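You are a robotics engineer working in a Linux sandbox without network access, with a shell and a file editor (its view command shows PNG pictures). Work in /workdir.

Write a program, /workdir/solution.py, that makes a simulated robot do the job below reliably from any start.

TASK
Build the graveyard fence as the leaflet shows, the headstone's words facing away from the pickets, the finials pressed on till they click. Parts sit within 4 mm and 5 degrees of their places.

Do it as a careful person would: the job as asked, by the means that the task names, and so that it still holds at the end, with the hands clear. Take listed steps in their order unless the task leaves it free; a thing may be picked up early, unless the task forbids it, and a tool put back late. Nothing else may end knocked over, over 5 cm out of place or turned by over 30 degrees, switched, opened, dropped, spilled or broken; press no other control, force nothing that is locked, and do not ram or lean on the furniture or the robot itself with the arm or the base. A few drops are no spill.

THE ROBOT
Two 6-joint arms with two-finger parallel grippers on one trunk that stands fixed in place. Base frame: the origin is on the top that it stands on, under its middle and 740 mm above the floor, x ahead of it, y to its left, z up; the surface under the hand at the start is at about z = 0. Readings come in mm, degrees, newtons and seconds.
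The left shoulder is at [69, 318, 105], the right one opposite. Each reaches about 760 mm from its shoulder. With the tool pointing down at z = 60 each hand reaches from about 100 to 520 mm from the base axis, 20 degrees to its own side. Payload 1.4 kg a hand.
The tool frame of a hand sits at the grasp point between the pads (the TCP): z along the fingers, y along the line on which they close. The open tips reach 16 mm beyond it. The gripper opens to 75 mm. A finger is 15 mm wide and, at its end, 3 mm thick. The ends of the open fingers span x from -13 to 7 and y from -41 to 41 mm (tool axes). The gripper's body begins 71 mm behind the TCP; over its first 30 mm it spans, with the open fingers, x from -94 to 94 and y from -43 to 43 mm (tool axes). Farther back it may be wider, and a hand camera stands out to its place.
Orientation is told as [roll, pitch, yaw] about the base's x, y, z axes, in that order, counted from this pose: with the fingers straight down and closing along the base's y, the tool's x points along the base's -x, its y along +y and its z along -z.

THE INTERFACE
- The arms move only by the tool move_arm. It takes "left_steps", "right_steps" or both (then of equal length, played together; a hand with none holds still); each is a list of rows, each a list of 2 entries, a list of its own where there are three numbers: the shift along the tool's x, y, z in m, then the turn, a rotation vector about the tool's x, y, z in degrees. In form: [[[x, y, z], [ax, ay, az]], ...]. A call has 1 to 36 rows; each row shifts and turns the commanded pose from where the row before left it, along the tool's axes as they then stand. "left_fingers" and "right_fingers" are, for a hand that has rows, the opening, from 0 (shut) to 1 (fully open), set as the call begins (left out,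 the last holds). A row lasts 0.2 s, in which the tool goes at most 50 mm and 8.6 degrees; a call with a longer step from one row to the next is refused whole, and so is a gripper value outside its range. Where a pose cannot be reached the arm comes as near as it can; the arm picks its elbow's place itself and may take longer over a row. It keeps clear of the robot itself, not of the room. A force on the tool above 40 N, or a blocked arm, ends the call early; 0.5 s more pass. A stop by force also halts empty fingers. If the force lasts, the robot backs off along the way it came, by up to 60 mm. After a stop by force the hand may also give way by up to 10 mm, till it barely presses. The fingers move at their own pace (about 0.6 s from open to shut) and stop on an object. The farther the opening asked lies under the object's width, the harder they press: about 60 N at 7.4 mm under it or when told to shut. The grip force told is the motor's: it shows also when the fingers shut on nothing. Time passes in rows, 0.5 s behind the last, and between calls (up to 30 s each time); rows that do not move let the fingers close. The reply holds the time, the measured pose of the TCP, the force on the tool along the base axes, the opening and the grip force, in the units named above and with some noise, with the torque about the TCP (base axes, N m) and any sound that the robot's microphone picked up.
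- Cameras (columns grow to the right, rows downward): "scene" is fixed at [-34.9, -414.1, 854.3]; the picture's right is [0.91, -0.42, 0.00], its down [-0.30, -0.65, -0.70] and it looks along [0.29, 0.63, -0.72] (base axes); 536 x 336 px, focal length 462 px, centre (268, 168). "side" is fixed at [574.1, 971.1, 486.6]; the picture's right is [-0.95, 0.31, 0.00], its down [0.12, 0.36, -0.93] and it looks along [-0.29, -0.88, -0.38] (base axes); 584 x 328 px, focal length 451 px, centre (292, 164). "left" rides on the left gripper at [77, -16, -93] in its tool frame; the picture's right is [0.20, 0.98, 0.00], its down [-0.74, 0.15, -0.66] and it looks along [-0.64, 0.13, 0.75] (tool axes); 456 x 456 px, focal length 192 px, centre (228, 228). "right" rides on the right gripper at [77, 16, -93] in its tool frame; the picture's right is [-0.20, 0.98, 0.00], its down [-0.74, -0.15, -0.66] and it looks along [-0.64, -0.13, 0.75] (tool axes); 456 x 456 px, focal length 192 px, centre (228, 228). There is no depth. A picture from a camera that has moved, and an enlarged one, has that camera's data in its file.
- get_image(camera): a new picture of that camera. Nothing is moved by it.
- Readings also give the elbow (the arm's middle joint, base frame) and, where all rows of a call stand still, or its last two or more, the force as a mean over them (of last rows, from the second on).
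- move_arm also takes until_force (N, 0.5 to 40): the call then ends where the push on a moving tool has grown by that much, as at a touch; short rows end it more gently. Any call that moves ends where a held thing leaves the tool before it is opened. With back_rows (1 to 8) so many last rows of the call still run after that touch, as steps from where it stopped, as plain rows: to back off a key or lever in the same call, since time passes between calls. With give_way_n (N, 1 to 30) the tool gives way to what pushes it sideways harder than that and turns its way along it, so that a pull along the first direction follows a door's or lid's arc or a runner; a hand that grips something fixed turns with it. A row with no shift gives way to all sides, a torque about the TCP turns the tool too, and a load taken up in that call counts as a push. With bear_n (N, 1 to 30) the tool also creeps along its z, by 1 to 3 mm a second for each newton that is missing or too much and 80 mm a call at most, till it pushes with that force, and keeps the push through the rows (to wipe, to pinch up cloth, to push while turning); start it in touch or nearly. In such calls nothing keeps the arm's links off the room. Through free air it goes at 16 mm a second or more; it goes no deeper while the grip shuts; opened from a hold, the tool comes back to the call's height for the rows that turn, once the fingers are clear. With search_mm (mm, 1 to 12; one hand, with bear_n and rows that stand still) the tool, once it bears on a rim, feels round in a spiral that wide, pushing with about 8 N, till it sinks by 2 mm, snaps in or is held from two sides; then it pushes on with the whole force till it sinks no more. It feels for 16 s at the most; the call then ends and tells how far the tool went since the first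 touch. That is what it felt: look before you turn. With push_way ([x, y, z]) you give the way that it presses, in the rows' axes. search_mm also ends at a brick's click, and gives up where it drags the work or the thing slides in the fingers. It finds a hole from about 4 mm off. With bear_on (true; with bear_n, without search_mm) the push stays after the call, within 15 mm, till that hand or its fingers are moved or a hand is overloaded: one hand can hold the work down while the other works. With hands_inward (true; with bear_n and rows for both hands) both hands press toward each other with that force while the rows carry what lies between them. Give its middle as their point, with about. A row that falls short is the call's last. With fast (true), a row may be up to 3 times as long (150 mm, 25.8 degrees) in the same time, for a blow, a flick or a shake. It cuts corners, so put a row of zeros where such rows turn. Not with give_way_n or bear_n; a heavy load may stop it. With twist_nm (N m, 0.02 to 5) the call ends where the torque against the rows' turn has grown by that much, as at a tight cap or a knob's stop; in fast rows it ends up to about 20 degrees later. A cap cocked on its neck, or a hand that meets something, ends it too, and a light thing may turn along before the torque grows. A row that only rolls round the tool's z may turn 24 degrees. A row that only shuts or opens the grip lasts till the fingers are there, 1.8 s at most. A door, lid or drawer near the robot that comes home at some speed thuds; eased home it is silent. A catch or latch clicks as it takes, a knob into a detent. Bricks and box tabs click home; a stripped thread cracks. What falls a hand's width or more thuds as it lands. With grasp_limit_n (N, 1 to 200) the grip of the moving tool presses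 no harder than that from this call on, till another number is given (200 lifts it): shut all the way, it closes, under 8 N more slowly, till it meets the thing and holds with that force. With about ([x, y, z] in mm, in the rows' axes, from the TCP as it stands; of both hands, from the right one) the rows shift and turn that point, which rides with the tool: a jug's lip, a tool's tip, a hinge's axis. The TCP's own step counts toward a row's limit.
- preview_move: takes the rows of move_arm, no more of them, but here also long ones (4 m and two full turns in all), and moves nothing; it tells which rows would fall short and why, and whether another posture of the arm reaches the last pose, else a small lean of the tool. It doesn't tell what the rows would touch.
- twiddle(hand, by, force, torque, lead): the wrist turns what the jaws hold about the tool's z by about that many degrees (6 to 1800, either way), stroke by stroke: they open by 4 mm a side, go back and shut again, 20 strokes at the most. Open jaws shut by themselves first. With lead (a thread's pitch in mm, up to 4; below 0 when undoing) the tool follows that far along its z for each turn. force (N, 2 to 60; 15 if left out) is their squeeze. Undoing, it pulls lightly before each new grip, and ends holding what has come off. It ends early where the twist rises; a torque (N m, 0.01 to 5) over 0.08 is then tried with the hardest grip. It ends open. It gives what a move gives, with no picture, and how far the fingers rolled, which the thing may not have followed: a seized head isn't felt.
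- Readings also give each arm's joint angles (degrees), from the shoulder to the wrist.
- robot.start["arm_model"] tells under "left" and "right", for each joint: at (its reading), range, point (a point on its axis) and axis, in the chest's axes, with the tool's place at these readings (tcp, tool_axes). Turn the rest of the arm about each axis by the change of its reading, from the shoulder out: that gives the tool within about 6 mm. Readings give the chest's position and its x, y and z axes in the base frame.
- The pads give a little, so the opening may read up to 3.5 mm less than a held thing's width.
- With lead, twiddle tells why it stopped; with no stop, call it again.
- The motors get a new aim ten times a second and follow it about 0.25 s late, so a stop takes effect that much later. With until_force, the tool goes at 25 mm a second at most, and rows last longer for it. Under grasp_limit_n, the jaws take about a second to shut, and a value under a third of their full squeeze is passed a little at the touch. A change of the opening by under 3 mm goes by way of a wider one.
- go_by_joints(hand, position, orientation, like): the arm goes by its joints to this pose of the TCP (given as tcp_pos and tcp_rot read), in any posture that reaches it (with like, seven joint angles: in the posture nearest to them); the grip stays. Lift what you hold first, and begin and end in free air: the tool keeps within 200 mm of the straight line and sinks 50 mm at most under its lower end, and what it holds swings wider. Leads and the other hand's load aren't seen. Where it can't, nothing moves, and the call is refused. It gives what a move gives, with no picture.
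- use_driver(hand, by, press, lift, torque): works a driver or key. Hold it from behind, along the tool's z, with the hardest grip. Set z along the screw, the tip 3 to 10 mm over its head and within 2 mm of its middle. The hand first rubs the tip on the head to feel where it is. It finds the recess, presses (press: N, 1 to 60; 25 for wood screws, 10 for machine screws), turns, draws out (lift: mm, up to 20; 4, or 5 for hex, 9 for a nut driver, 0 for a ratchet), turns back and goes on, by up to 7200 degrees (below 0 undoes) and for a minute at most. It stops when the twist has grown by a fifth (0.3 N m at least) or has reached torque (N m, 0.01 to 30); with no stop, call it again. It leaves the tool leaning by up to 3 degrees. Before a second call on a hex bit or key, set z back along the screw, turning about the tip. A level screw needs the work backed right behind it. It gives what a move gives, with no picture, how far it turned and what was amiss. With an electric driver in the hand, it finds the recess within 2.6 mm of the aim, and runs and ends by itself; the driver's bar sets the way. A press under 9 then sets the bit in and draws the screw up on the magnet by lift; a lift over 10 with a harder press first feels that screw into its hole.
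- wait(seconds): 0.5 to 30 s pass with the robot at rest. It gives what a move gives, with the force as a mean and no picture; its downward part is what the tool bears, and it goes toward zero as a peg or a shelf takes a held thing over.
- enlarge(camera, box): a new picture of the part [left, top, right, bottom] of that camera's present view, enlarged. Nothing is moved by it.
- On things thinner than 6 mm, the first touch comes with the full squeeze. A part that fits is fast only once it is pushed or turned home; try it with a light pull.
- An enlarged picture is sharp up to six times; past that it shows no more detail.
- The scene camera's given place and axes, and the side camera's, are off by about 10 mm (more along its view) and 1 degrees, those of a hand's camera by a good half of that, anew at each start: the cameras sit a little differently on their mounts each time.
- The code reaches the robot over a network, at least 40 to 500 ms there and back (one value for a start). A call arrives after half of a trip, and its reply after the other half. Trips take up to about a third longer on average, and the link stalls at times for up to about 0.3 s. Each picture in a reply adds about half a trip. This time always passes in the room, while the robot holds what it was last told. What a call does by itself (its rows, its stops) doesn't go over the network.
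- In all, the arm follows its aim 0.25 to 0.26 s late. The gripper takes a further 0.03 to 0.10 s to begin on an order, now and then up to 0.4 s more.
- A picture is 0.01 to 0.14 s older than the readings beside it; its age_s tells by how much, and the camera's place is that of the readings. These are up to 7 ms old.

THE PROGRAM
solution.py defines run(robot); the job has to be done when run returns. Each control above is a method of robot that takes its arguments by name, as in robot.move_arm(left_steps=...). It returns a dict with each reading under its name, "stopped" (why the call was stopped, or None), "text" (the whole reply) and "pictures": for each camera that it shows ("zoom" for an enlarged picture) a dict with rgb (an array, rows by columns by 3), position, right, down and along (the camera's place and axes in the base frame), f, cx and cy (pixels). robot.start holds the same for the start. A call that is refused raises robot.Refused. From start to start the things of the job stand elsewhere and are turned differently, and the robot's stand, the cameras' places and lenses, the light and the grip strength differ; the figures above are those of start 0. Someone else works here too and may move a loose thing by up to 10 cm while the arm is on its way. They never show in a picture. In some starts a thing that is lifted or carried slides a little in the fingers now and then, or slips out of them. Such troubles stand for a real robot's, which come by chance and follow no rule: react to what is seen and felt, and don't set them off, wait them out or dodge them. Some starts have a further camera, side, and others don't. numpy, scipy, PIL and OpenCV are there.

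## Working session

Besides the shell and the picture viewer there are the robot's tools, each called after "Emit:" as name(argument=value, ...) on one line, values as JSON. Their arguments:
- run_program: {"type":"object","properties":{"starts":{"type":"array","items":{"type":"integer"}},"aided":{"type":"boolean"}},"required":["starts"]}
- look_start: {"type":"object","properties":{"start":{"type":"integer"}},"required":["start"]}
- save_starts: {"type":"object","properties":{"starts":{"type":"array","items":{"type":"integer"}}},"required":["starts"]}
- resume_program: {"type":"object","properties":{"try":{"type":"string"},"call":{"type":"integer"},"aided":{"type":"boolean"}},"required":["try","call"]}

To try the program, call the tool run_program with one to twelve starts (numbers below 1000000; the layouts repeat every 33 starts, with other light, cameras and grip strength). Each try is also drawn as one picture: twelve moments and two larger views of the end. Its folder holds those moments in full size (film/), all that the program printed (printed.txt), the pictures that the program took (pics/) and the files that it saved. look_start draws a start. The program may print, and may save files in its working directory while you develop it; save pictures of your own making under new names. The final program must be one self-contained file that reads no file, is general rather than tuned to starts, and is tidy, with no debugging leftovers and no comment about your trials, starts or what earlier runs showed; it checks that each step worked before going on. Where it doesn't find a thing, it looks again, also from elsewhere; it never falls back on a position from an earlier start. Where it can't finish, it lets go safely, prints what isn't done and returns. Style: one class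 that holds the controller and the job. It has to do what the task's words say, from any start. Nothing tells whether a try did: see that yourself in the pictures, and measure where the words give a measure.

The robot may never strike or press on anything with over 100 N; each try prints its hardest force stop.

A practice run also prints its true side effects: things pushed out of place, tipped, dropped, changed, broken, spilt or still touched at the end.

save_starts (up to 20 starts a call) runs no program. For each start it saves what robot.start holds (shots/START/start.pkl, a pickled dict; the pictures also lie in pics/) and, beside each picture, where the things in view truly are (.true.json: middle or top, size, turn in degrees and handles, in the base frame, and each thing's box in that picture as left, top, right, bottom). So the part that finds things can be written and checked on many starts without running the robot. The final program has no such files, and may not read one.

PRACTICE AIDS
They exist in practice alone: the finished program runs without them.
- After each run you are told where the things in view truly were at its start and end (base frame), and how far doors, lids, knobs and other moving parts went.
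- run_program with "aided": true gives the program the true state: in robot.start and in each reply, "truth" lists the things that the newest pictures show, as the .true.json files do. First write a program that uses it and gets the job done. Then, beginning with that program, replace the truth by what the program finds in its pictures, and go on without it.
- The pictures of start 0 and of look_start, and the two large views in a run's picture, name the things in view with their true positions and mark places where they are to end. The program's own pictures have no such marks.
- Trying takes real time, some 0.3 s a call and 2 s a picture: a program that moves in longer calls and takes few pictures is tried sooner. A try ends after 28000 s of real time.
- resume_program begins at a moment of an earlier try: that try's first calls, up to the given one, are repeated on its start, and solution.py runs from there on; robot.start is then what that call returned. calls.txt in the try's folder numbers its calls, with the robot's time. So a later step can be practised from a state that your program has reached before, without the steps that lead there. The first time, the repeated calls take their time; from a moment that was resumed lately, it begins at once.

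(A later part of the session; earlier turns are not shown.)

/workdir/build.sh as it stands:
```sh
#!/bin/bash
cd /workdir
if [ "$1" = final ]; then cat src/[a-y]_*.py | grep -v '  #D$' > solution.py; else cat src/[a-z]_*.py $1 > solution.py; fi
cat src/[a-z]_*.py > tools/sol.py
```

```bash
cd /workdir && cat src/c_find.py
```

```text
    # ------------------------------------------------------------ finding things

    def likeness(self, picture, kind, place, moves, pitch):
        """How much a picture looks like a shape at a pose, for each of these shifts of it."""
        eye = picture["eye"]
        view = inv(eye) @ place
        rows = facing(kind, inv(view)[:3, 3])
        rows = rows[self.random.permutation(len(rows))[:100]]
        rows = rows[~hidden(carry(place, rows[:, POINT]), eye[:3, 3], kind, place, -0.3)][:70]
        if len(rows) < 10:
            return np.zeros(len(moves))
        blur = float(np.clip(round(0.9 * pitch * picture["f"] / max(view[2, 3], 50)) / 2, 1, 4))
        points = (np.array(carry(view, rows[:, POINT]).T[:, None], np.float32, order="C")
                  + np.array((moves @ eye[:3, :3]).T[:, :, None], np.float32, order="C"))
        return agreement(picture, np.moveaxis(points, 0, -1), trace(picture, view, rows)[1],
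                         rows[:, TONE], blur)

    def sweep(self, picture, kind, rests, cells):
        """The poses on the table, near these cells, where a picture looks most like a shape."""
        radius, found = np.linalg.norm(SHAPES[kind]["high"] - SHAPES[kind]["middle"]), []
        pitch = np.clip(radius / 22, 2.5, 10)
        size = np.clip(2 * radius, 50, picture["eye"][2, 3] / 4)
        moves = lattice(*[np.arange(-size / 2, size / 2, pitch)] * 2, [0])
        for x, y in np.unique((cells[:, :2] / size).round(), axis=0) * size:
            for rest, period in rests:
                count = max(1, round(np.radians(period) * radius / (1.8 * pitch)))
                for heading in np.arange(count) * period / count:
                    place = shift(x, y) @ turn(2, heading) @ rest
                    if kind != "leaflet" or place[0, 0] > 0.8 and x > 400:
                        scores = self.likeness(picture, kind, place, moves, pitch)
                        found.append((scores.max(), shift(*moves[scores.argmax()]) @ place))
        return best_first(found)

    def crowded(self, kind, place, room, ignore=()):
        """Whether a shape at this pose would come nearer than room to something that stands."""
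        points = carry(place, np.vstack([SHAPES[kind]["skin"], SHAPES[kind]["middle"]]))[None]
        return any(gap(points, *body)[0] < room for name, body in self.bodies().items()
                   if name not in ignore and (name in self.things or body[0] in ("mast", "shoulder")))

    def rate(self, picture, name, place):
        """How clearly a picture shows a thing near this pose, and at which pose."""
        state, before = dict(self.state), self.doubt.copy()
        self.put(name, place, self.first_doubt(name, place))
        share, count = self.fit([picture], [name]).get(name, (0, 1))
        mark, rows = 0, self.outlines(picture, [name]).get(name)
        view, place = inv(self.eye(picture["camera"])) @ self.state[name], self.state[name]
        if rows is not None:
            match = agreement(picture, carry(view, rows[:, POINT]), trace(picture, view, rows)[1],
                              rows[:, TONE], float(np.clip(round(picture["f"] / view[2, 3]), 1, 2)))
            mark = (share + match) / 2 - 1 / np.sqrt(count)
            self.rated.append((name, round(float(mark), 2), round(float(match), 2), round(float(share), 2), int(count), *self.state[name][:2, 3].round().astype(int).tolist()))  #D
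        del self.things[name]
        self.state.update(state)
        self.doubt = np.pad(before, (0, len(self.doubt) - len(before)))
        return mark, place

    @staticmethod
    def first_doubt(name, place):
        if name.startswith("leaflet"):
            return 12, 12, 4, 1, 2, 4
        return ON_TABLE if place[2, 2] > 0.99 else (4, 4, 1.5, 3, 3, 5)

    def admit(self, picture, name, place):
        """Enters a thing near this pose if a close-up bears it out, and tells whether it did."""
        kind, bar = name.split()[0], CLEAR
        if kind in GRIPS:
            frame = np.r_[SHAPES[kind]["skin"], lattice(*[(-40, 40)] * 2, (0, 50))]
            picture = self.snap(picture["camera"], carry(place, frame))
        guesses = [place]
        if place[2, 2] < 0.5:  # lying down, it may be the other way round
            guesses.append(place @ shift(z=SHAPES[kind]["high"][2]) @ turn(0, 180))
        mark, place = best_first([self.rate(picture, name, guess) for guess in guesses])[0]
        if kind in LOOKALIKE and sum(LOOKALIKE[kind] == k for k in self.things.values()) < 2:
            bar = max(bar, self.rate(picture, LOOKALIKE[kind], place)[0] + 0.08)
        self.note("   close", *self.rated[-2:]); self.rated.clear()  #D
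        if mark > bar:
            self.put(name, place, self.first_doubt(kind, place))
            self.fit([picture], [name])
            self.note("found", name, picture["camera"], round(mark, 2), self.middle(name), self.state[name][:3, 2] * 100)  #D
        return mark > bar

    def detect(self, picture, names, cells=TABLE):
        """Looks in one picture for missing things that stand as they are laid out."""
        cells = cells[in_frame(picture, carry(inv(picture["eye"]), cells), 0)]
        for kind in dict.fromkeys(name.split()[0] for name in names if name not in self.things):
            wanted = [n for n in names if n.split()[0] == kind and n not in self.things]
            unlike = [name for name in self.things if self.things[name] != kind]
            rests = [] if kind in LOOKALIKE else RESTS[kind][:1]
            guesses = (place for score, place in self.sweep(picture, kind, rests, cells)
                       if score > 0.25 and place[0, 3] > -65 and not self.crowded(kind, place, -4))
            guesses = list(islice(guesses, 12)) + self.sockets(kind)
            rated, refuted = [self.rate(picture, wanted[0], place) for place in guesses], []
            self.note("   rated", kind, sorted([r[1:] for r in self.rated if r[1] > 0.35], key=lambda r: -r[0])[:4]); self.rated.clear()  #D
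            for mark, place in best_first(rated):
                if (not wanted or mark < LIKELY or self.crowded(kind, place, -3, unlike)
                        or sum(np.linalg.norm(place[:3, 3] - at) < 12 for at in refuted) > 1):
                    continue
                if self.admit(picture, wanted[0], place):
                    wanted.pop(0)
                else:
                    refuted.append(place[:3, 3])

    def sockets(self, kind):
        """The poses in which the block, the holder or the fence itself may keep such a part."""
        out = [self.seat(name) for name in self.seats
               if name.split()[0] == kind and name in self.last_seen and name not in self.things]
        if kind in ("tall", "short") and "block" in self.things:
            out += [self.state["block"] @ shift(x, y, 6) for x, y in SOCKETS]
        if kind == "stone" and "holder" in self.things:
            out.append(self.state["holder"] @ shift(z=6))
        return out

    def lookout(self, cells, face=UP):
        """Joint angles from which the hand's camera sees the most of these cells, best first;
        face is the normal of the surface that they lie in."""
        foot, found = self.state[self.side, "foot"][:3, 3], []
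        bodies = {name: body for name, body in self.bodies().items() if name[0] != self.side}
        lowest = max(150, self.floor() + 30)
        for spread in np.linspace(0, 1, 600):  # the easy postures are tried first
            target = cells[self.random.integers(len(cells))]
            heading = bearing(target - foot) + self.random.normal(0, 40 + 60 * spread)
            tilt, height, slant = self.random.uniform((0, lowest, 5 - 10 * spread), (35, 290, 30))
            ahead = (height + 75 - target[2]) * np.tan(np.radians(tilt + slant)) - 77 - 1.3 * tilt
            joints = self.joints_for(shift(*target[:2], height) @ turn(2, heading) @ shift(-ahead)
                                     @ lean(0, tilt), 5)
            if len(found) == 40:
                break
            if joints is not None and self.room(joints[None], 75, (), 63)[0] > 30:
                eye = self.frames(self.side, joints)[6] @ self.state[self.side, "mount"]
                seen = self.in_sight(self.lens[self.side], cells,
                                     {**bodies, **self.arm_bodies(self.side, joints)}, eye=eye)
                sight = cells - eye[:3, 3]
                seen &= (np.linalg.norm(sight, axis=1) < 450) & (np.abs(unit(sight) @ face) > 0.35)
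                found.append((seen.mean() - effort(joints - self.joints[self.side]) / 2000,
                              joints, seen))
        return [(joints, seen) for _, joints, seen in best_first(found) if seen.any()]

    def hand_views(self, cells, count, face=UP):
        """Pictures from the hand, taken from one place after another till the cells are covered."""
        for _ in range(count):
            for joints, seen in self.lookout(cells, face)[:5] if len(cells) else ():
                if self.travel([joints], 75):
                    cells = cells[~seen]
                    yield self.snap(self.side)
                    break

    def views(self, cells, count, face=UP):
        """Pictures of these cells, each with its share of them: the fixed cameras' come first."""
        tiles = ((cells - cells.min(0)) // 340) @ [1, 10, 0]
        for camera in self.fixed:
            eye = self.eye(camera)
            shown = (in_frame(self.lens[camera], carry(inv(eye), cells))
                     & (np.abs(unit(cells - eye[:3, 3]) @ face) > 0.2))
            for tile in np.unique(tiles):
                part = cells[(tiles == tile) & shown]
                if len(part):
                    yield self.snap(camera, np.r_[part, part + [0, 0, 70]]), part
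        for picture in self.hand_views(cells, count, face):
            near = np.linalg.norm(cells - self.eye(self.side)[:3, 3], axis=1) < 520
            yield picture, cells[near]

    def search(self, names, cells=TABLE, count=8):
        """Looks for those of these things that are missing, till all are found."""
        views = self.views(cells, count)
        while not all(name in self.things for name in names):
            picture, part = next(views, (None, None))
            if picture is None:
                return False
            self.orient(picture)
            self.detect(picture, names, part)
        return True

    def unexplained(self, picture):
        """A picture with all that is known blanked out; of the things on which a part may come
        to lie, only the edges."""
        eye, (width, height), bodies = picture["eye"], picture["size"], self.bodies()
        rows, columns = np.arange(1, height, 3), np.arange(1, width, 3)
        rays = (lattice(rows, columns)[:, ::-1] - [picture["cx"], picture["cy"]]) / picture["f"]
        far, mask = carry(eye, 2000 * np.c_[rays, np.ones(len(rays))]), np.ones(len(rays), np.uint8)
        for name, (kind, place) in bodies.items():
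            if kind not in BEARERS and name != (picture["camera"], "camera"):
                mask[hidden(far, eye[:3, 3], kind, place, 10 if kind == "leaflet" else 3)] = 0
        mask = cv2.resize(mask.reshape(len(rows), -1), (width, height))
        for name, edges in self.outlines(picture, self.landmarks()).items():
            points = carry(inv(eye) @ bodies[name][1], edges[:, POINT])
            for pixel, depth in zip(project(picture, points).round().astype(int), points[:, 2]):
                cv2.circle(mask, pixel.tolist(), max(2, round(3 * picture["f"] / depth)), 0, -1)
        return dict(picture, mask=mask > 0, fields={})

    def leads(self, picture, name, cells):
        """The poses at which a picture seems to show a part that may have fallen. A guess that
        lies inside something is raised toward the camera."""
        kind, eye, guesses = name.split()[0], picture["eye"], []
        cells = cells[in_frame(picture, carry(inv(eye), cells), 0)]
        for score, place in self.sweep(self.unexplained(picture), kind, RESTS[kind], cells)[:12]:
            rises = np.outer(np.arange(0, 100, 4), unit(eye[:3, 3] - place[:3, 3]))
            free = (shift(*rise) @ place for rise in rises if score > 0.25)
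            guesses += islice((at for at in free if not self.crowded(kind, at, -3, SHOULDERS)), 1)
        out = []
        for mark, place in best_first([self.rate(picture, name, place) for place in guesses]):
            middle = carry(place, SHAPES[kind]["middle"][None, None])
            if mark > LIKELY and all(gap(middle, kind, other)[0] > 0 for other in out):
                out.append(place)
                self.note("   lead", picture["camera"], round(float(mark), 2), middle[0, 0], place[:3, 2] * 100)  #D
        return out[:2]

    def triangulate(self, pictures, kind, lead, frame):
        """The pose that two pictures agree on, of those that look like the lead in the first.
        The frame has its z along the first line of sight, and the part's length in its yz plane."""
        moves = lattice([0], span(30, 2.5), span(25, 2.5)) @ frame[:3, :3].T
        skin, found = SHAPES[kind]["skin"][::4], []
        for depth, angle in product((0, -50, -100, -150), span(120, 4)):
            place = frame @ shift(z=depth) @ turn(0, angle) @ inv(frame) @ lead
            one, other = (self.likeness(picture, kind, place, moves, 2.5) for picture in pictures)
            points = carry(place, skin) + moves[:, None]
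            moved = np.linalg.norm(points - carry(lead, skin), axis=2).mean(1)
            scores = ((np.minimum(one, other) + one + other) / 3 - (points[..., 2].min(1) < -3)
                      - np.minimum(moved / 150, 0.06 + moved / 2000))
            best = scores.argmax()
            found.append((scores[best], lead if moved[best] < 4 else shift(*moves[best]) @ place))
        self.note("   both", pictures[1]["camera"], [(round(float(s), 2), carry(p, SHAPES[kind]["middle"]).round(), (p[:3, 2] * 100).round()) for s, p in best_first(found)[:1]])  #D
        return next((place for score, place in best_first(found)[:30]
                     if score > 0.15 and not self.crowded(kind, place, -4, SHOULDERS)), None)

    def track(self, name, cells=TABLE, count=8):
        """Looks for a part that may lie anyhow. One picture leaves open how far off and how steep
        it is; a second one from elsewhere settles that."""
        kind = name.split()[0]
        body = SHAPES[kind]
        for first, part in self.views(cells, count):
            self.orient(first)
            self.detect(first, [name], part[:0])
            if name in self.things:
                return True
            blanked = self.unexplained(first)
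            for lead in self.leads(first, name, part):
                middle = carry(lead, body["middle"])
                sight = unit(middle - first["eye"][:3, 3])
                face = unit(np.cross(lead[:3, np.argmax(body["high"] - body["low"])], sight))
                frame = pose(np.c_[face, np.cross(sight, face), sight], middle)
                points = np.concatenate([carry(lead, body["skin"][::5]) - k * sight
                                         for k in (0, 20, 50, 110)])
                for second, _ in self.views(points, 2, face):
                    self.orient(second)
                    place = self.triangulate([blanked, self.unexplained(second)], kind, lead, frame)
                    if place is not None and self.admit(second, name, place):
                        return True
        return False

    def read_words(self):
        """Turns the headstone's frame so that its words lie on the side of -x."""
        patch = lattice([7.5], span(19, 1), np.arange(28, 60))
        beside = carry(self.state["stone"], lattice((-9, 9), (-28, 28), (20, 60)))
        for picture, _ in self.views(beside, 3, self.state["stone"][:3, 0]):
            self.loosen("stone", NUDGED)
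            share = self.orient(picture).get("stone", [0])[0]
            sight = unit(carry(inv(self.state["stone"]), picture["eye"][:3, 3]) - [0, 0, 44])
            points = carry(self.state["stone"], patch * [np.sign(sight[0]), 1, 1])
            others = {name: body for name, body in self.bodies().items() if name != "stone"}
            if share > 0.6 and abs(sight[0]) > 0.2 and self.in_sight(picture, points, others).all():
                pixels = project(picture, carry(inv(picture["eye"]), points))[None]
                dark, usual = np.percentile(sample(picture["layers"], pixels)[..., 0], (6, 70))
                lettered, blank = dark < 0.8 * usual, dark > 0.9 * usual
                self.note("words", picture["camera"], sight, round(dark / usual, 2))  #D
                if lettered or blank:
                    if lettered == (sight[0] > 0):
                        self.put("stone", self.state["stone"] @ turn(2, 180), NUDGED)
                    self.words_known = True
                    return
        self.forget("stone")
        raise RuntimeError("the headstone's words can't be seen")

    def survey(self):
        """Finds the kit, and brings the cameras and the working arm into line with it."""
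        for self.side in ("right", "left"):
            self.park()
        self.begin_estimate()
        for side in HAND:
            self.calibrate_mount(self.lens[side])
        for camera in self.fixed:
            picture = self.snap(camera)
            self.orient(picture)
            self.detect(picture, LARGE)
            if camera == "scene":
                self.detect(picture, ["leaflet 0", "leaflet 1"], TABLE[TABLE[:, 1] < 560])
        if not self.search(["base", "block"]):
            raise RuntimeError("the base or the picket block was not found")
        cells = np.concatenate([self.around(self.middle("block"), 70) + z * UP for z in (0, 105)])
        self.search(PICKETS, cells, 0)
        self.anchor()
        self.calibrate_arm()
        self.state["right", "foot"] = self.bodies()["mast"][1] @ FOOT["right"]
        self.park()
        for camera in self.fixed:
            self.orient(self.snap(camera))
        if not self.search(PICKETS, cells):
            raise RuntimeError("the pickets can't be told apart")
        self.park()
        self.search(LARGE + FINIALS)
        if self.things.pop("filled-holder", None):
            self.put("holder", self.state["filled-holder"], NUDGED)
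            self.put("stone", self.state["filled-holder"] @ shift(z=6), NUDGED)
        return True

    def anchor(self):
        """From here on all is told relative to the base. The other things, set level, and the
        fixed cameras are to be measured anew."""
        for name in self.landmarks():
            place = shift(*self.state[name][:3, 3]) @ turn(2, bearing(self.state[name][:, 0]))
            self.declare(name, place, 0 if name == "base" else ON_TABLE)
        for camera in self.fixed:
            self.declare(camera, self.state[camera], CAMERA_DOUBT)

    def calibrate_arm(self):
        """Looks at the base from the hand, which tells the filter the arm's errors."""
        good = 0
        for y in (-110, 130, 0) * 3:
            cells = self.around(carry(self.state["base"], [0, y, 0]), 130)
            for picture in self.hand_views(cells, 1):
                share, count = firmness(self.orient(picture))
                good += share > FIRM and count > 150
            if good == 3:
                self.calibrated.add(self.side)
                return
        raise RuntimeError(f"the {self.side} hand's camera does not find the base")

    @staticmethod
    def around(point, radius):
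        return TABLE[np.linalg.norm(TABLE[:, :2] - point[:2], axis=1) < radius]
```

```bash
cd /workdir && cat src/d_move.py
```

```text
    # ------------------------------------------------------------ moving

    def read(self, reply):
        side, self.reply = self.side, reply
        joints = solve_joints(side, inv(FOOT[side]) @ read_tool(reply, side))
        moved = np.abs(joints - self.joints[side])
        self.fade((side, "play"), np.exp(-moved / 2), PLAY)
        self.fade((side, "wander"), np.exp(-np.linalg.norm(moved) / 30), WANDER)
        self.joints[side], self.width[side] = joints, reply[side + "_width"]
        if any(sound in str(reply.get("heard")) for sound in ("snap", "click")):
            self.clicked.add(self.held)
        self.heard(reply)  #D

    def rows(self, path):
        steps = tool_steps(self.side, np.vstack([self.command[self.side], path]))
        return {self.side + "_steps": [[(s[:3] / 1000).tolist(), s[3:].tolist()] for s in steps]}

    def play(self, path, opening=None):
        """Commands these joint angles one after another."""
        side = self.side
        path = np.clip(path, LOWEST, HIGHEST)
        path = divide(side, np.vstack([self.command[side], path]), 45, 8)
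        fingers = {} if opening is None else {side + "_fingers": opening / 75}
        for first in range(0, len(path), 36):
            part = path[first:first + 36]
            self.read(self.robot.move_arm(**self.rows(part), **fingers))
            self.command[side] = part[-1]
            if self.reply["stopped"] or "out of reach" in self.reply["text"]:
                self.command[side] = self.joints[side]
                raise RuntimeError(self.reply["stopped"] or "a pose was out of reach")

    def glide(self, waypoints, pace=30, opening=None):
        """Moves through these readings, with the command ahead by what friction takes."""
        side, path = self.side, []
        for start, end in zip([self.joints[side]] + list(waypoints), waypoints):
            lead = FRICTION * np.clip(end - start, -1, 1) + self.trim[side]
            path += [*(divide(side, [start, end], pace, 7) + lead), end + lead]
        self.play(path, opening)

    def shake(self, joints, count=16, start=None):
        """Ends at these readings with a fading shake, so that friction leaves no error. Close to
        the robot's own body the shake is smaller."""
        swing = np.outer(np.linspace(1.5, 0.5, count) * (-1.0) ** (np.arange(count) // 2), SHAKE)
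        behind = np.outer(np.linspace(1, -1, count).clip(0), 0 if start is None else start - joints)
        for size in (1, 0.6, 0):
            path = np.vstack([joints + behind + size * swing, joints]) + self.trim[self.side]
            if self.allowed(path):
                self.play(path)
                return
        raise RuntimeError("a pose is too near the robot's own body")

    def reach(self, tool, slack=0):
        """Readings for a pose; where it is too high, the tool may lean outward by up to slack."""
        outward = turn(2, bearing(tool[:3, 3] - self.state[self.side, "foot"][:3, 3]))
        for angle in np.arange(0, slack + 1, 2):
            axes = (outward @ turn(1, -angle) @ inv(outward) @ tool)[:3, :3]
            joints = self.joints_for(pose(axes, carry(tool, [0, 0, 8])) @ shift(z=-8))
            if joints is not None:
                return joints
        return None

    def must_reach(self, tool):
        joints = self.reach(tool, 26)
        if joints is None:
            raise RuntimeError("a pose is out of reach")
        return joints

    def miss(self, joints, points):
        """How far the farthest of these points of the tool is from where the readings put it."""
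        wanted = carry(self.frames(self.side, joints)[6], points)
        return np.linalg.norm((wanted - carry(self.tool(), points)) * [1, 1, 0.6], axis=-1).max()

    def settle(self, joints, points, within):
        """Shakes the arm into these readings, and learns what it lacks to get there."""
        side = self.side
        for _ in range(3):
            if self.miss(joints, points) < within:
                break
            self.shake(joints)
            lack = np.clip(joints - self.joints[side], -0.8, 0.8)
            self.trim[side] = np.clip(self.trim[side] + 0.5 * lack, -1.5, 1.5)
            self.note("  settle", round(self.miss(joints, points), 1), (lack * 100).round(), (self.trim[side] * 100).round())  #D

    def slide(self, tool, pace=12):
        """Moves the tool straight to a pose near by."""
        here = self.tool()
        step = untwist(inv(here) @ tool)
        shares = np.linspace(0, 1, int(np.linalg.norm(step[:3]) / 30) + 2)[1:]
        self.glide([self.must_reach(here @ twist(step * share)) for share in shares], pace)

    def raised(self, heading, radius):
        """Readings that hold the hand high, in this direction from the arm's foot."""
        return self.must_reach(FOOT[self.side] @ turn(2, heading) @ shift(radius, 0, 165) @ lean(0, 35))

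    def choose_parking(self):
        """Readings at which the arm, turned to its own side, is least in the fixed cameras' way."""
        options, cells = [], TABLE[TABLE[:, 0] < 480]
        for rank, (heading, radius) in enumerate(product(PARKING[self.side], (480, 540))):
            joints = self.raised(heading, radius)
            arm = self.arm_bodies(self.side, joints)
            seen = sum(self.in_sight(self.lens[camera], cells, arm).mean() for camera in self.fixed)
            options.append((seen - rank / 500, joints))
        return best_first(options)[0][1]

    def park(self):
        """Lifts the hand and turns the arm out of the cameras' way."""
        parked = self.parking[self.side]
        if effort(parked - self.joints[self.side]) < 8:
            return True
        if not self.things or not self.travel([parked]):
            self.glide([self.raised(HAND[self.side] * self.joints[self.side][0], 320), parked])
        return True

    # ------------------------------------------------------------ keeping clear

    def floor(self):
        """How high the arm must keep to pass over loose things, also over those yet to be found."""
        if any(name not in self.things for name in PICKETS):
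            return 195
        return HEIGHT[self.side] if "stone" in self.things else 110

    def room(self, joints, opening=None, ignore=(), height=None):
        """For each set of readings, how near the arm and its load come to anything. The table
        counts as TRAVEL_ROOM away at the given height, or else at the arm's travelling height."""
        side, own = self.side, self.arm_bodies(self.side, joints, opening)
        moving = [body for name, body in own.items() if name[1] != "shoulder"]
        if self.held and self.held not in ignore:
            moving.append((self.things[self.held], own[side, "palm"][1] @ self.state[self.held]))
        still = [(*body, MARGINS.get(body[0], 0)) for name, body in self.bodies().items()
                 if name not in own and name not in ignore and name != self.held]
        believed = own[side, "palm"][1] @ inv(FOOT[side] @ chain(side, joints)[6])
        limbs = [(*own[side, kind], SELF_MARGIN) for kind in ("shoulder", "upper arm")]
        limbs += [("guard", believed @ shift(*foot[:2, 3]), 0) for foot in FOOT.values()]
        out, height = np.full(len(joints), 45.0), height or self.floor()
        for kind, places in moving:
            body = SHAPES[kind]
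            far = np.linalg.norm(body["high"] - body["middle"]) + 45
            middles, skins = carry(places, body["middle"][None]), carry(places, body["skin"])
            if kind != "upper arm":
                out = np.minimum(out, skins[..., 2].min(1) * TRAVEL_ROOM / height)
            for other, place, margin in still + (limbs if kind not in LIMBS else []):
                near = gap(middles, other, place, far) < far
                if near.any():
                    place = place[near] if place.ndim == 3 else place
                    out[near] = np.minimum(out[near],
                                           gap(skins[near], other, place, 45.0 + margin) - margin)
        return out

    def route(self, goal, opening=None):
        """Waypoints from here to these readings that keep clear of everything, or None. Where an
        end is tight, the room asked for grows with the distance from it; each new try asks less."""
        ends = np.array([self.joints[self.side], goal])
        tight, most, growth = self.room(ends, opening) - 1.5, TRAVEL_ROOM, 1.0

        def spare(path):
            needed = (tight.clip(max=most) + growth * effort(path[:, None] - ends)).min(1)
            return self.room(path, opening) - needed.clip(max=TRAVEL_ROOM)

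        def free(start, end):
            return spare(np.linspace(start, end, int(effort(end - start) / 1.5) + 3)).min() >= 0

        if free(*ends):
            return [goal]
        here, there = self.frames(self.side, ends)[6]
        line = here @ twist(np.linspace(0, untwist(inv(here) @ there), 5))
        lifted = (self.reach(shift(*step) @ tool, 24) for tool in line
                  for step in lattice(span(25, 25), span(25, 25), (30, 70, 110)))
        lifted = [joints for joints in lifted if joints is not None]
        for spread, most, growth in ((10, 18, 1.0), (20, 12, 0.5), (35, 8, 0.2), (20, 3, 0.12)):
            shares = self.random.uniform(-0.3, 1.3, (80, 1)).clip(0, 1)
            nodes = ends[0] + shares * (ends[1] - ends[0]) + self.random.normal(0, spread, (80, 6))
            nodes = np.vstack([nodes.clip(LOWEST + 4, HIGHEST - 4), *lifted])
            way = shortest_way(np.r_[ends, nodes[spare(nodes) > 10 * growth]], free)
            if way:
                return way
        return None

    def allowed(self, path):
        """Whether the robot itself would follow these joint angles."""
        try:
            reply = self.robot.preview_move(**self.rows(np.clip(path, LOWEST, HIGHEST)))
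        except self.robot.Refused:
            return False
        if "fall short" in reply["text"]: self.note("  preview", len(path), reply["text"][27:170])  #D
        return "fall short" not in reply["text"]

    def travel(self, column, opening=None):
        """Goes to the first of these readings, if there is a way and the rest are in reach too."""
        waypoints = self.route(column[0], opening)
        self.note("  travel", column[0], waypoints and len(waypoints))  #D
        if waypoints is None:
            return False
        path = np.vstack([self.command[self.side], *waypoints, *column[1:]])
        pace = effort(np.diff(path, axis=0)).sum() / (34 - len(path)) + 1e-6
        if not self.allowed(np.concatenate([np.linspace(a, b, int(effort(b - a) / pace) + 2)[1:]
                                            for a, b in zip(path, path[1:])])):
            return False
        self.glide(waypoints, opening=opening)
        return True

    def approaches(self, name, place, grip, rise, opening):
        """The ways straight down to a part at this place, held by this grip, best first. Each has
        a score, the part's turn about its own axis, and the readings from top to bottom. Less is
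        asked once the part is in the hand."""
        found, scene = [], self.eye("scene")[:3, 3]
        slacks, least = ((2, 6, 12, 22), 0) if self.held else ((0, 2, 10, 18), 2)
        spins = turn(2, np.arange(0, 360, SYMMETRY[self.things[name]]))
        tools, tips = place @ spins @ grip, lattice([0], (-opening / 2, opening / 2), [15.5])
        usable = (tools[:, 2, 2] < 0.1) & (carry(tools, tips)[..., 2].min(1) > 0)
        for spin, tool in zip(spins[usable], tools[usable]):
            column = []
            for share, slack in zip((0, 0.35, 0.7, 1), slacks):
                joints = self.reach(shift(z=share * rise) @ tool, slack)
                if joints is None:
                    break
                column.insert(0, joints)
            else:
                spare = np.minimum(joints - LOWEST, HIGHEST - joints)
                reached = self.frames(self.side, np.array(column))[6]
                leans = np.linalg.norm(untwist(inv(tool) @ reached)[:, 3:], axis=1)
                cost = ((25 - spare).clip(0).sum() / 6 + leans[0] / 3 + leans[1:] @ leans[1:] / 4
                        + abs(joints[4] - 90) / 20 + abs(joints[5]) / 60
                        - 3 * unit(scene - tool[:3, 3]) @ tool[:3, 2])
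                found.append((cost, spin, column))
        if not found:
            return []
        joints = np.concatenate([column for _, _, column in found])
        rooms = self.room(joints, opening, (name,), 4).reshape(len(found), -1).min(1)
        found = [(min(room, 14) + min(room - 7, 0) - cost, spin, column)
                 for room, (cost, spin, column) in zip(rooms, found) if room > least]
        return best_first(found)
```

```bash
cd /workdir && cat src/e_job.py
```

```text
    # ------------------------------------------------------------ handling one part

    def look(self, around=None, doubtful=()):
        """Takes in a picture from the hand and, if points are given, close-ups of them."""
        pictures = [self.snap(self.side)]
        marks = self.orient(pictures[0], doubtful)
        if around is not None:
            pictures += [self.snap(camera, around, 14) for camera in self.fixed
                         if self.shows(camera, around)]
        if self.held:
            self.loosen(self.held, IN_HAND)
        if self.held or doubtful or len(pictures) > 1:
            marks = self.absorb(pictures)
        if self.held and marks.get(self.held, (1, 0))[0] < 0.8:
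            self.loosen(self.held, SLIPPED)
            steps = lattice(span(10, 1), [0], span(10, 1), [0], span(16, 1), [0])
            seed = self.align(pictures, [self.held], self.tool() @ shift(z=5), steps)
            marks.update(self.absorb(pictures, [self.held], seed))
            if marks[self.held][0] < 0.45 and marks[self.held][1] > 60:
                raise RuntimeError(f"{self.held} has shifted in the hand")
        return marks

    def shows(self, camera, points):
        large = {name: body for name, body in self.bodies().items() if body[0] not in GRIPS}
        return self.in_sight(self.lens[camera], points, large).mean() > 0.25

    def confirm(self, names, closely=False):
        """Looks at these parts, and forgets the place of each that is not there."""
        for name in names:
            self.loosen(name, NUDGED)
        around = np.concatenate([self.skin(name) for name in names]) if closely else None
        marks = self.look(around, names)
        gone = [name for name, (share, count) in marks.items()
                if name in names and share < 0.55 and count > 25]
        for name in gone:
            self.forget(name)
        if gone:
            raise RuntimeError(f"{gone[0]} is not where it was")

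    def forget(self, name):
        self.last_seen[name] = self.middle(name)
        del self.things[name]
        self.held = None if self.held == name else self.held
        self.words_known &= name != "stone"

    def locate(self, name):
        """Finds a missing part: first near where it was seen last, then on the whole table."""
        if name not in self.things:
            self.park()
            near = self.around(self.last_seen[name], 180) if name in self.last_seen else ()
            if not (len(near) and self.track(name, near, 3) or self.track(name)):
                raise RuntimeError(f"{name} was not found")
        if name == "stone" and not self.words_known:
            self.read_words()

    def seat(self, name):
        """Where a part belongs."""
        owner, offset = self.seats[name]
        return self.state[owner] @ offset

    def offset(self, name, seat):
        """How far a part is from a seat: sideways and upward at its foot, and by what angle."""
        off = inv(seat) @ self.place(name)
        spins = turn(2, np.arange(0, 360, SYMMETRY[self.things[name]]))
        angle = (np.degrees(np.arccos(min(off[2, 2], 1))) if len(spins) > 2
                 else np.linalg.norm(untwist(off @ spins)[:, 3:], axis=1).min())
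        return np.hypot(*off[:2, 3]), off[2, 3], angle

    def in_place(self, name):
        aside, above, angle = self.offset(name, self.seat(name))
        self.note(" OFFSET", name, np.array([aside, above, angle]), name in self.clicked)  #D
        return (aside < 3 and abs(above) < 2.2 and angle < 4
                and (name not in FINIALS or name in self.clicked))

    def plans(self, name, seat, entry, takes=None):
        """The ways to take a part that also let it be set down at a seat, best first. Each has
        a score, a grip and the readings on the way down to the part. takes keeps the ways down
        from one call to the next."""
        found, takes = [], {} if takes is None else takes
        for number, grip in enumerate(sorted(GRIPS[self.things[name]], key=lambda g: g["cost"])):
            if found and grip["cost"] > 23 - max(plan[0] for plan in found):
                break
            if number not in takes:
                takes[number] = self.approaches(name, self.state[name], grip["pose"] @ grip["cant"],
                                                RISE, grip["opening"])[:4]
            gives = takes[number] and self.approaches(name, seat, grip["pose"], entry + HOVER,
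                                                      grip["width"] + RELEASE)
            if gives:
                found += [(score + gives[0][0] - grip["cost"], dict(grip, pose=spin @ grip["pose"]),
                           column) for score, spin, column in takes[number]]
        return best_first(found)

    def take(self, name, plans):
        """Grips a part, looking at it on the way down."""
        self.note(" plans", name, [(round(float(p[0])), round(p[1]["cost"], 1)) for p in plans[:4]])  #D
        grip = next((grip for _, grip, column in plans[:14]
                     if self.travel(column, grip["opening"])), None)
        if grip is None:
            raise RuntimeError(f"{name} can't be reached")

        def over(height):
            return shift(z=height) @ self.state[name] @ grip["pose"] @ grip["cant"]

        pads = lattice([0], (-15, 15), [8])
        self.confirm([name], True)
        self.slide(over(22))
        self.settle(self.must_reach(over(22)), pads, (grip["opening"] - grip["width"]) / 4)
        self.shake(self.must_reach(over(0)), 18, self.joints[self.side])
        self.confirm([name])
        self.settle(self.must_reach(over(0)), pads, 1.8)
        self.note(" grasp", name, untwist(self.state[name]), "err", untwist(inv(over(0)) @ self.tool()), self.joints[self.side])  #D
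        off = carry(inv(self.tool()) @ over(0), [0, 0, 0])
        self.play([self.command[self.side]] * 3, 0)
        self.held, self.grip = name, dict(grip, tries=0)
        self.put(name, shift(off[0], 0, off[2]) @ inv(grip["pose"]), (2, 0.4, 2, 1.5, 2, 1.5))
        self.check_grip()

    def gripping(self):
        return -4.5 < self.width[self.side] - self.grip["width"] < 3

    def check_grip(self):
        if not self.gripping():
            raise RuntimeError(f"{self.held} is not held well")

    def lift(self):
        self.shake(self.must_reach(shift(z=14) @ self.tool()), 6, self.joints[self.side])
        self.slide(shift(z=RISE - 12) @ self.tool(), 16)
        self.check_grip()
        self.look(self.skin(self.held))
        self.note(" inhand", untwist(self.state[self.held] @ self.grip["pose"]), self.width[self.side])  #D

    def deliveries(self, seat, entry):
        return self.approaches(self.held, seat, inv(self.state[self.held]), entry + HOVER,
                               self.grip["width"] + RELEASE)

    def bring(self, seat, entry):
        """Carries the held part to above a seat. Tells its turn about its own axis there."""
        for _, spin, column in self.deliveries(seat, entry)[:10]:
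            if self.travel(column):
                self.check_grip()
                self.look()
                return spin
        raise RuntimeError(f"there is no way to set {self.held} down")

    def line_up(self, seat, height, within=2.0):
        """Holds the part's foot right over a seat; seat() tells where that is now thought to be."""
        name = self.held
        skin = SHAPES[self.things[name]]["skin"]
        foot = skin[(carry(seat(), skin)[:, 2] < seat()[2, 3] + 5) & (np.abs(skin[:, 1]) < 50)]
        for round_ in range(4):
            tool = shift(z=height) @ seat() @ inv(self.state[name])
            joints, points = self.must_reach(tool), carry(self.state[name], foot)
            miss = self.miss(joints, points)
            self.note("  line", round(miss, 1), untwist(inv(seat()) @ self.place(name)), "inhand", untwist(self.state[name] @ self.grip["pose"]))  #D
            if round_ and miss < within:
                return
            if miss > 8:
                self.shake(joints, 18, self.joints[self.side])
            self.settle(joints, points, 0.85 * within)
            self.check_grip()
            self.look(np.r_[self.skin(name), carry(seat(), foot) + [0, 0, height - 20]])

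    def lower(self, seat, height, count):
        """Works the held part down toward this height over its seat. Tells how high it is left."""
        side, tool = self.side, shift(z=height) @ seat @ inv(self.state[self.held])
        self.shake(self.must_reach(tool), count, self.command[side] - self.trim[side])
        self.note("  lower", height, untwist(inv(seat) @ self.place(self.held)), self.reply[side + "_wrist_force"], self.width[side])  #D
        self.check_grip()
        return self.offset(self.held, seat)[1]

    def press(self, seat):
        """Pushes the held part straight down, harder each time, till it is home."""
        name, side = self.held, self.side
        joints = self.must_reach(seat @ inv(self.state[name]))
        frames = chain(side, joints)
        axes, points = joint_lines(side, frames)
        give = np.degrees(np.cross(axes, points - carry(frames[6], [0, 0, 8]))[:, 2] / STIFFNESS)
        for force in (6, 10, 15, 20) if name in FINIALS else (5,):
            if name in self.clicked or name not in FINIALS and self.offset(name, seat)[1] < 1:
                return
            if not self.allowed([joints + give * (force + 2) / 1000]):
                return
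            self.shake(joints + give * force / 1000, 10, self.command[side] - self.trim[side])
            self.note("  press", force, untwist(inv(seat) @ self.place(name)), self.reply[side + "_wrist_force"], self.width[side])  #D

    def enter(self, name):
        """Brings the held part to its seat and starts it in."""
        entry = ENTRY[self.things[name]]
        spin = self.bring(self.seat(name), entry)

        def seat():
            return self.seat(name) @ shift(*aside) @ spin

        for within, spread in ((2, 0), (1.2, 0), (1.2, 0.6), (1.2, 0.8)):
            aside = self.random.normal(0, spread, 2)
            self.line_up(seat, entry + 5, within)
            if self.lower(seat(), entry - 11, 16) < entry - 5 and self.offset(name, seat())[0] < 6:
                return
            self.slide(shift(z=entry + 8 - self.offset(name, seat())[1]) @ self.tool())
            self.look()
        raise RuntimeError(f"{name} does not go in")

    def push_home(self, name):
        """Takes a part that has been started in all the way down, and lets it go."""
        seat, spins = self.seat(name), turn(2, np.arange(0, 360, SYMMETRY[self.things[name]]))
        spins = turn(2, np.arange(360)) if len(spins) > 2 else spins
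        seat = max(seat @ spins, key=lambda place: place[:3, 0] @ self.place(name)[:3, 0])
        if self.offset(name, seat)[1] > 36:
            self.lower(seat, 26, 20)
        if self.lower(seat, -4, 14) > 8:
            self.lower(seat, -4, 14)
        self.press(seat)
        self.let_go(ENTRY[self.things[name]] + HOVER)

    def let_go(self, rise=RISE):
        """Takes the push off, opens the fingers, lifts the hand and looks at the part."""
        name, side = self.held, self.side
        self.play(np.linspace(self.command[side], self.joints[side] + self.trim[side], 3)[1:])
        place = self.place(name)
        self.play([self.command[side]] * 2, min(self.width[side] + RELEASE, 75))
        self.held = None
        self.put(name, place, (1.5, 1.5, 3, 1.5, 1.5, 1.5))
        self.slide(shift(z=max(rise, RISE)) @ self.tool(), 16)
        self.confirm([name], True)

    # ------------------------------------------------------------ parts that lie badly

    def foresee(self, name, place):
        """The score with which a part at this place can be fitted in its turn, if need be after
        it has been stood up."""
        kept = dict(self.state), self.side, self.held
        for other in list(self.seats)[:list(self.seats).index(name)]:
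            self.state[other] = self.seat(other)
        self.state[name], self.side, self.held = place, "left", None
        scores = [plan[0] for plan in self.plans(name, self.seat(name), ENTRY[self.things[name]])]
        if not scores and place[2, 2] < 0.5:
            upright = shift(*place[:2, 3]) @ turn(2, bearing((place - FOOT["left"])[:, 3]))
            scores = [plan[0] - 25 for spin in (0, 180)
                      for plan in self.plans(name, upright @ turn(2, spin), 20)]
        self.state, self.side, self.held = kept
        return max(scores, default=-np.inf)

    def free_places(self, name):
        """Poses in which a part can rest on the bare table beside the base, the nearest first.
        Lying down, it points away from the working arm."""
        kind, cells = self.things[name], self.around(self.state["base"][:3, 3], 230)[::3]
        foot = self.state["left", "foot"][:3, 3]
        cells = cells[np.linalg.norm(cells - foot, axis=1) > 210]
        for cell in sorted(cells, key=lambda cell: np.linalg.norm(cell - self.middle(name))):
            for rest, period in RESTS[kind]:
                for heading in self.random.permutation(span(90, 30))[:3 if period else 1]:
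                    place = shift(*cell[:2]) @ turn(2, bearing(cell - foot) + heading) @ rest
                    if not self.crowded(kind, place, 32, (name,)):
                        yield from place @ turn(2, np.arange(0, SYMMETRY[kind], 180))

    def best_place(self, name, drop=0):
        """A score and a free place to which the hand can move a part, to be fitted from there."""
        options, takes, easy, ease = [], {}, 0, EASY[self.things[name]]
        for place in islice(self.free_places(name), 100):
            above = shift(z=drop) @ place
            ways = self.deliveries(above, 20) if self.held else self.plans(name, above, 20, takes)
            if ways:
                lack = np.clip(ease - self.foresee(name, place), 0, 70)
                options.append((min(ways[0][0], ease) + ways[0][0] / 10 - lack, above))
                easy += lack == 0
            if easy == 2 or not (self.held or any(takes.values())):
                break
        return max(options, key=lambda option: option[0], default=(-np.inf, None))

    def set_down(self, place):
        place = place @ self.bring(place, 20)
        self.line_up(lambda: place, 7)
        self.lower(place, -2, 14)
        self.let_go()

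    def relocate(self, name, least=-np.inf):
        """Moves a part to a free place, if a hand can do that with more than the least score."""
        kept, choice = (self.joints, self.side), None
        self.joints = dict(self.parking)
        for self.side, cost in (("left", 0), ("right", 10)):
            cost += 6 * self.misses[name, self.side]
            if least < 18 - cost:
                score, place = self.best_place(name)
                if score - cost > least:
                    least, choice = score - cost, (self.side, place)
        self.joints, self.side = kept
        if choice:
            side, place = choice
            self.note(" RELOCATE", name, side, round(least), untwist(place))  #D
            self.misses[name, side] += 1
            self.change_hand(side)
            self.take(name, self.plans(name, place, 20))
            self.lift()
            self.set_down(place)
            self.change_hand("left")
        return choice is not None

    def dislodge(self, name):
        """Moves a part that can't be fitted from where it lies, or else a loose one in its way."""
        self.inspect([name])
        beside = [other for other in self.undone() if other in self.things and other != name
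                  and gap(self.skin(name)[None], *self.bodies()[other])[0] < 30]
        if not any(self.relocate(part) for part in [name] + beside):
            raise RuntimeError(f"no hand can get at {name}")

    def change_hand(self, side):
        if side != self.side:
            self.park()
            self.side = side
        if side not in self.calibrated:
            self.calibrate_arm()

    def back_off(self):
        """After a mishap: brings the command back to where the arm is, and gets clear."""
        side, reply = self.side, self.reply
        if self.held and not self.gripping():
            self.forget(self.held)
        with suppress(self.robot.Refused):
            joints = solve_joints(side, inv(FOOT[side]) @ read_tool(reply, side))
            self.read(self.robot.go_by_joints(
                hand=side, position=reply[side + "_tcp_pos"], orientation=reply[side + "_tcp_rot"],
                like=reply[side + "_joint angles"]))
            self.command[side] = self.joints[side] if self.reply["stopped"] else joints
        with suppress(RuntimeError, self.robot.Refused):
            if not self.held and (reply[side + "_finger_force"] > 5 or self.width[side] < 5):
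                self.play([self.command[side]] * 2, min(self.width[side] + RELEASE, 75))
            raised = self.must_reach(shift(z=40) @ self.tool())
            here, there = self.room(np.array([self.joints[side], raised]))
            if here < min(there + 2, TRAVEL_ROOM - 4):
                self.slide(shift(z=40) @ self.tool())

    # ------------------------------------------------------------ the job

    def insist(self, step, *args):
        """Repeats a step till it tells that it is done, or the same mishap has come three times."""
        mishaps = Counter()
        for _ in range(12):
            try:
                if step(*args):
                    return True
            except (RuntimeError, self.robot.Refused) as mishap:
                self.note("MISHAP", mishap, self.width[self.side], self.tool()[:3, 3])  #D
                self.back_off()
                self.checkpoint("")  #D
                mishaps[str(mishap)] += 1
                if mishaps[str(mishap)] == 1:
                    print(f"Setback: {mishap}")
                if mishaps[str(mishap)] == 3:
                    break
        return False

    def empty_hand(self):
        """Puts down what a failed attempt has left in the hand."""
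        for drop in (0, 20):
            place = self.best_place(self.held, drop)[1] if self.held else None
            if place is not None:
                self.set_down(place)
        if self.held:
            raise RuntimeError(f"there is no place to put {self.held} down")
        self.change_hand("left")
        return True

    def make_handy(self, name):
        """Moves a loose part in good time if it would be out of reach in its turn."""
        self.empty_hand()
        self.locate(name)
        score = self.foresee(name, self.state[name])
        self.note(" foresee", name, round(score, 1))  #D
        if score < EASY[self.things[name]] - 7:
            self.relocate(name, score + 7)
        return True

    def fit_part(self, name):
        """One try at putting a part in its place. Tells whether it is there. A part that is still
        in the hand after two tries is put down and taken anew."""
        if self.held != name or self.side != "left" or self.grip["tries"] >= 2:
            self.empty_hand()
            self.locate(name)
            if self.in_place(name):
                return True
            plans = self.plans(name, self.seat(name), ENTRY[self.things[name]])
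            if not plans and not self.started(name):
                self.dislodge(name)
                return False
            self.take(name, plans)
            if not self.started(name):
                self.lift()
        self.grip["tries"] += 1
        if not self.started(name):
            self.enter(name)
        self.push_home(name)
        return self.in_place(name)

    def started(self, name):
        aside, above, angle = self.offset(name, self.seat(name))
        return aside < 5 and above < ENTRY[self.things[name]] - 5 and angle < 10

    def read_leaflet(self):
        """Gives each part its seat, in the leaflet's order: name -> (what it sits on, where)."""
        self.seats["stone"] = "base", shift(-40, 0, 12)
        base, foot = self.state["base"], FOOT["left"][:3, 3]
        for names, holes in ((PICKETS[:2], HOLES[1:3]), (PICKETS[2:], HOLES[::3])):
            names = sorted(names, key=lambda name: name in self.things
                           and np.linalg.norm(self.middle(name) - base[:3, 3]))
            holes = sorted(holes, key=lambda y: -np.linalg.norm(carry(base, [0, y, 0]) - foot))
            self.seats.update({name: ("base", shift(0, y, 12)) for name, y in zip(names, holes)})
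        pickets = list(self.seats)[1:]
        self.seats["rail"] = "base", shift(z=110)
        for name, picket in zip(FINIALS, pickets[2:] + pickets[:2]):
            top = SHAPES[picket.split()[0]]["high"][2]
            self.seats[name] = picket, shift(z=top - ENTRY["finial"])

    def inspect(self, names):
        """Looks at these parts from the hand and with the fixed cameras."""
        cells = np.concatenate([self.skin(name)[::10] for name in names])
        for _ in self.hand_views(cells, 1):
            self.confirm(names, True)

    def review(self):
        """Checks that the parts that were fitted are still there."""
        self.empty_hand()
        fitted = sorted(set(PARTS) - set(self.undone()))
        if fitted:
            self.inspect(fitted)
        return True

    def assemble(self):
        """Fits the parts in their order. Only a finial may be passed over."""
        for name in self.seats:
            self.note("=====", name); self.checkpoint(name)  #D
            if not self.insist(self.fit_part, name) and name not in FINIALS:
                return

    def undone(self):
        """The parts that are not in their places."""
        return [name for name in PARTS
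                if not (name in self.seats and name in self.things and self.in_place(name))]

    def build(self):
        if self.insist(self.survey):
            self.read_leaflet()
            self.checkpoint("")  #D
            self.work()
        self.insist(self.empty_hand)
        self.insist(self.park)
        undone = self.undone()
        print("Not done: " + ", ".join(undone) if undone else "The fence is built.")
        self.note("END", undone)  #D

    def work(self):
        for name in FINIALS + ["rail"]:
            self.insist(self.make_handy, name)
        for _ in range(3):
            self.assemble()
            self.insist(self.review)
            if not self.undone():
                return


def run(robot):
    FenceBuilder(robot).build()
```

```bash
cd /workdir && ./build.sh && cp -r src src_bak3 && (nohup tools/py t17.py 5,6 > /tmp/t17_56.txt 2>&1 &) ; sleep 2; cat tools/t17.py | head -80
```

```text
"""offline: whole job with ideal sensing, random joint errors"""
from t9 import *
import sol
sol.print=lambda *a:0
def trial(s,seed):
    rng=np.random.default_rng([s,seed]); b=world(s)
    if not all(n in b.things for n in PARTS): b=world(s+33)
    log=[]; low=[]
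    for side in HAND:
        b.state[side,'zero']=rng.normal(0,1.3,6)*[1,2,1.2,1.9,1.5,1.6]; b.state[side,'sag']=np.zeros(6)
        b.joints[side]=b.command[side]=b.parking[side]
    if 'leaflet 0' in b.things: b.state['leaflet 0']=shift(*rng.normal([-8,5],6))@b.state['leaflet 0']
    if seed%2:   # someone moves a loose thing
        n=str(rng.choice(['rail','rail']+FINIALS))
        for _ in range(200):
            P=shift(*(unit(rng.normal(size=2))*rng.uniform(40,100)))@b.state[n]
            if P[0,3]>20 and gap(carry(P,SHAPES[b.things[n]]['skin'])[None],'guard',shift(60,300))[0]>8 and not b.crowded(b.things[n],P,8,(n,)): b.state[n]=P; log.append(f'mv {n}{P[:2,3].round()}'); break
    b.calibrated=set(HAND); b.words_known=True
    def note(*a):
        if a[0]=='MISHAP':
            log.append('!'+str(a[1]))
            if os.environ.get('STOP'):
                pickle.dump({k:v for k,v in b.__dict__.items() if not callable(v) and k not in('robot','reply')},open(f'/tmp/stop_{s}_{seed}.pkl','wb')); sys.exit()
        if a[0]==' RELOCATE': log.append(f'R {a[1]} {a[2][0]}{a[3]}')
        if a[0]==' plans' and a[2] and a[2][0][0]<-12: log.append(f'{a[1]}:{a[2][0][0]}')
    b.note=note; b.checkpoint=lambda n:0
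    def go(q,opening=None):
        b.joints[b.side]=b.command[b.side]=np.array(q)
        if opening: b.width[b.side]=opening
    b.play=lambda path,opening=None: go(path[-1],opening)
    b.glide=lambda way,pace=0,opening=None: go(way[-1],opening)
    b.shake=lambda q,*a: go(q)
    b.allowed=lambda p:True; b.look=b.confirm=b.inspect=lambda *a:{}
    def cg(): b.width[b.side]=b.grip['width']
    b.check_grip=cg
    def lower(seat,h,c):
        b.must_reach(shift(z=h)@seat@inv(b.state[b.held])); go(b.must_reach(shift(z=max(h,0))@seat@inv(b.state[b.held]))); return max(h,0)
    b.lower=lower; b.press=lambda s:b.clicked.add(b.held); b.back_off=lambda:0
    t0=time.time(); b.work(); u=b.undone()
    import builtins; builtins.print(s,seed,'FAIL' if u else 'ok',u or '',b.state['left','zero'].round().astype(int)[1:4],'; '.join(dict.fromkeys(log))[:230],f'{time.time()-t0:.0f}s',flush=True)
for seed in map(int,sys.argv[1].split(',')):
    for s in (map(int,sys.argv[2:]) if sys.argv[2:] else range(33)):
        try: trial(s,seed)
        except FileNotFoundError: print(s,'no data')
```

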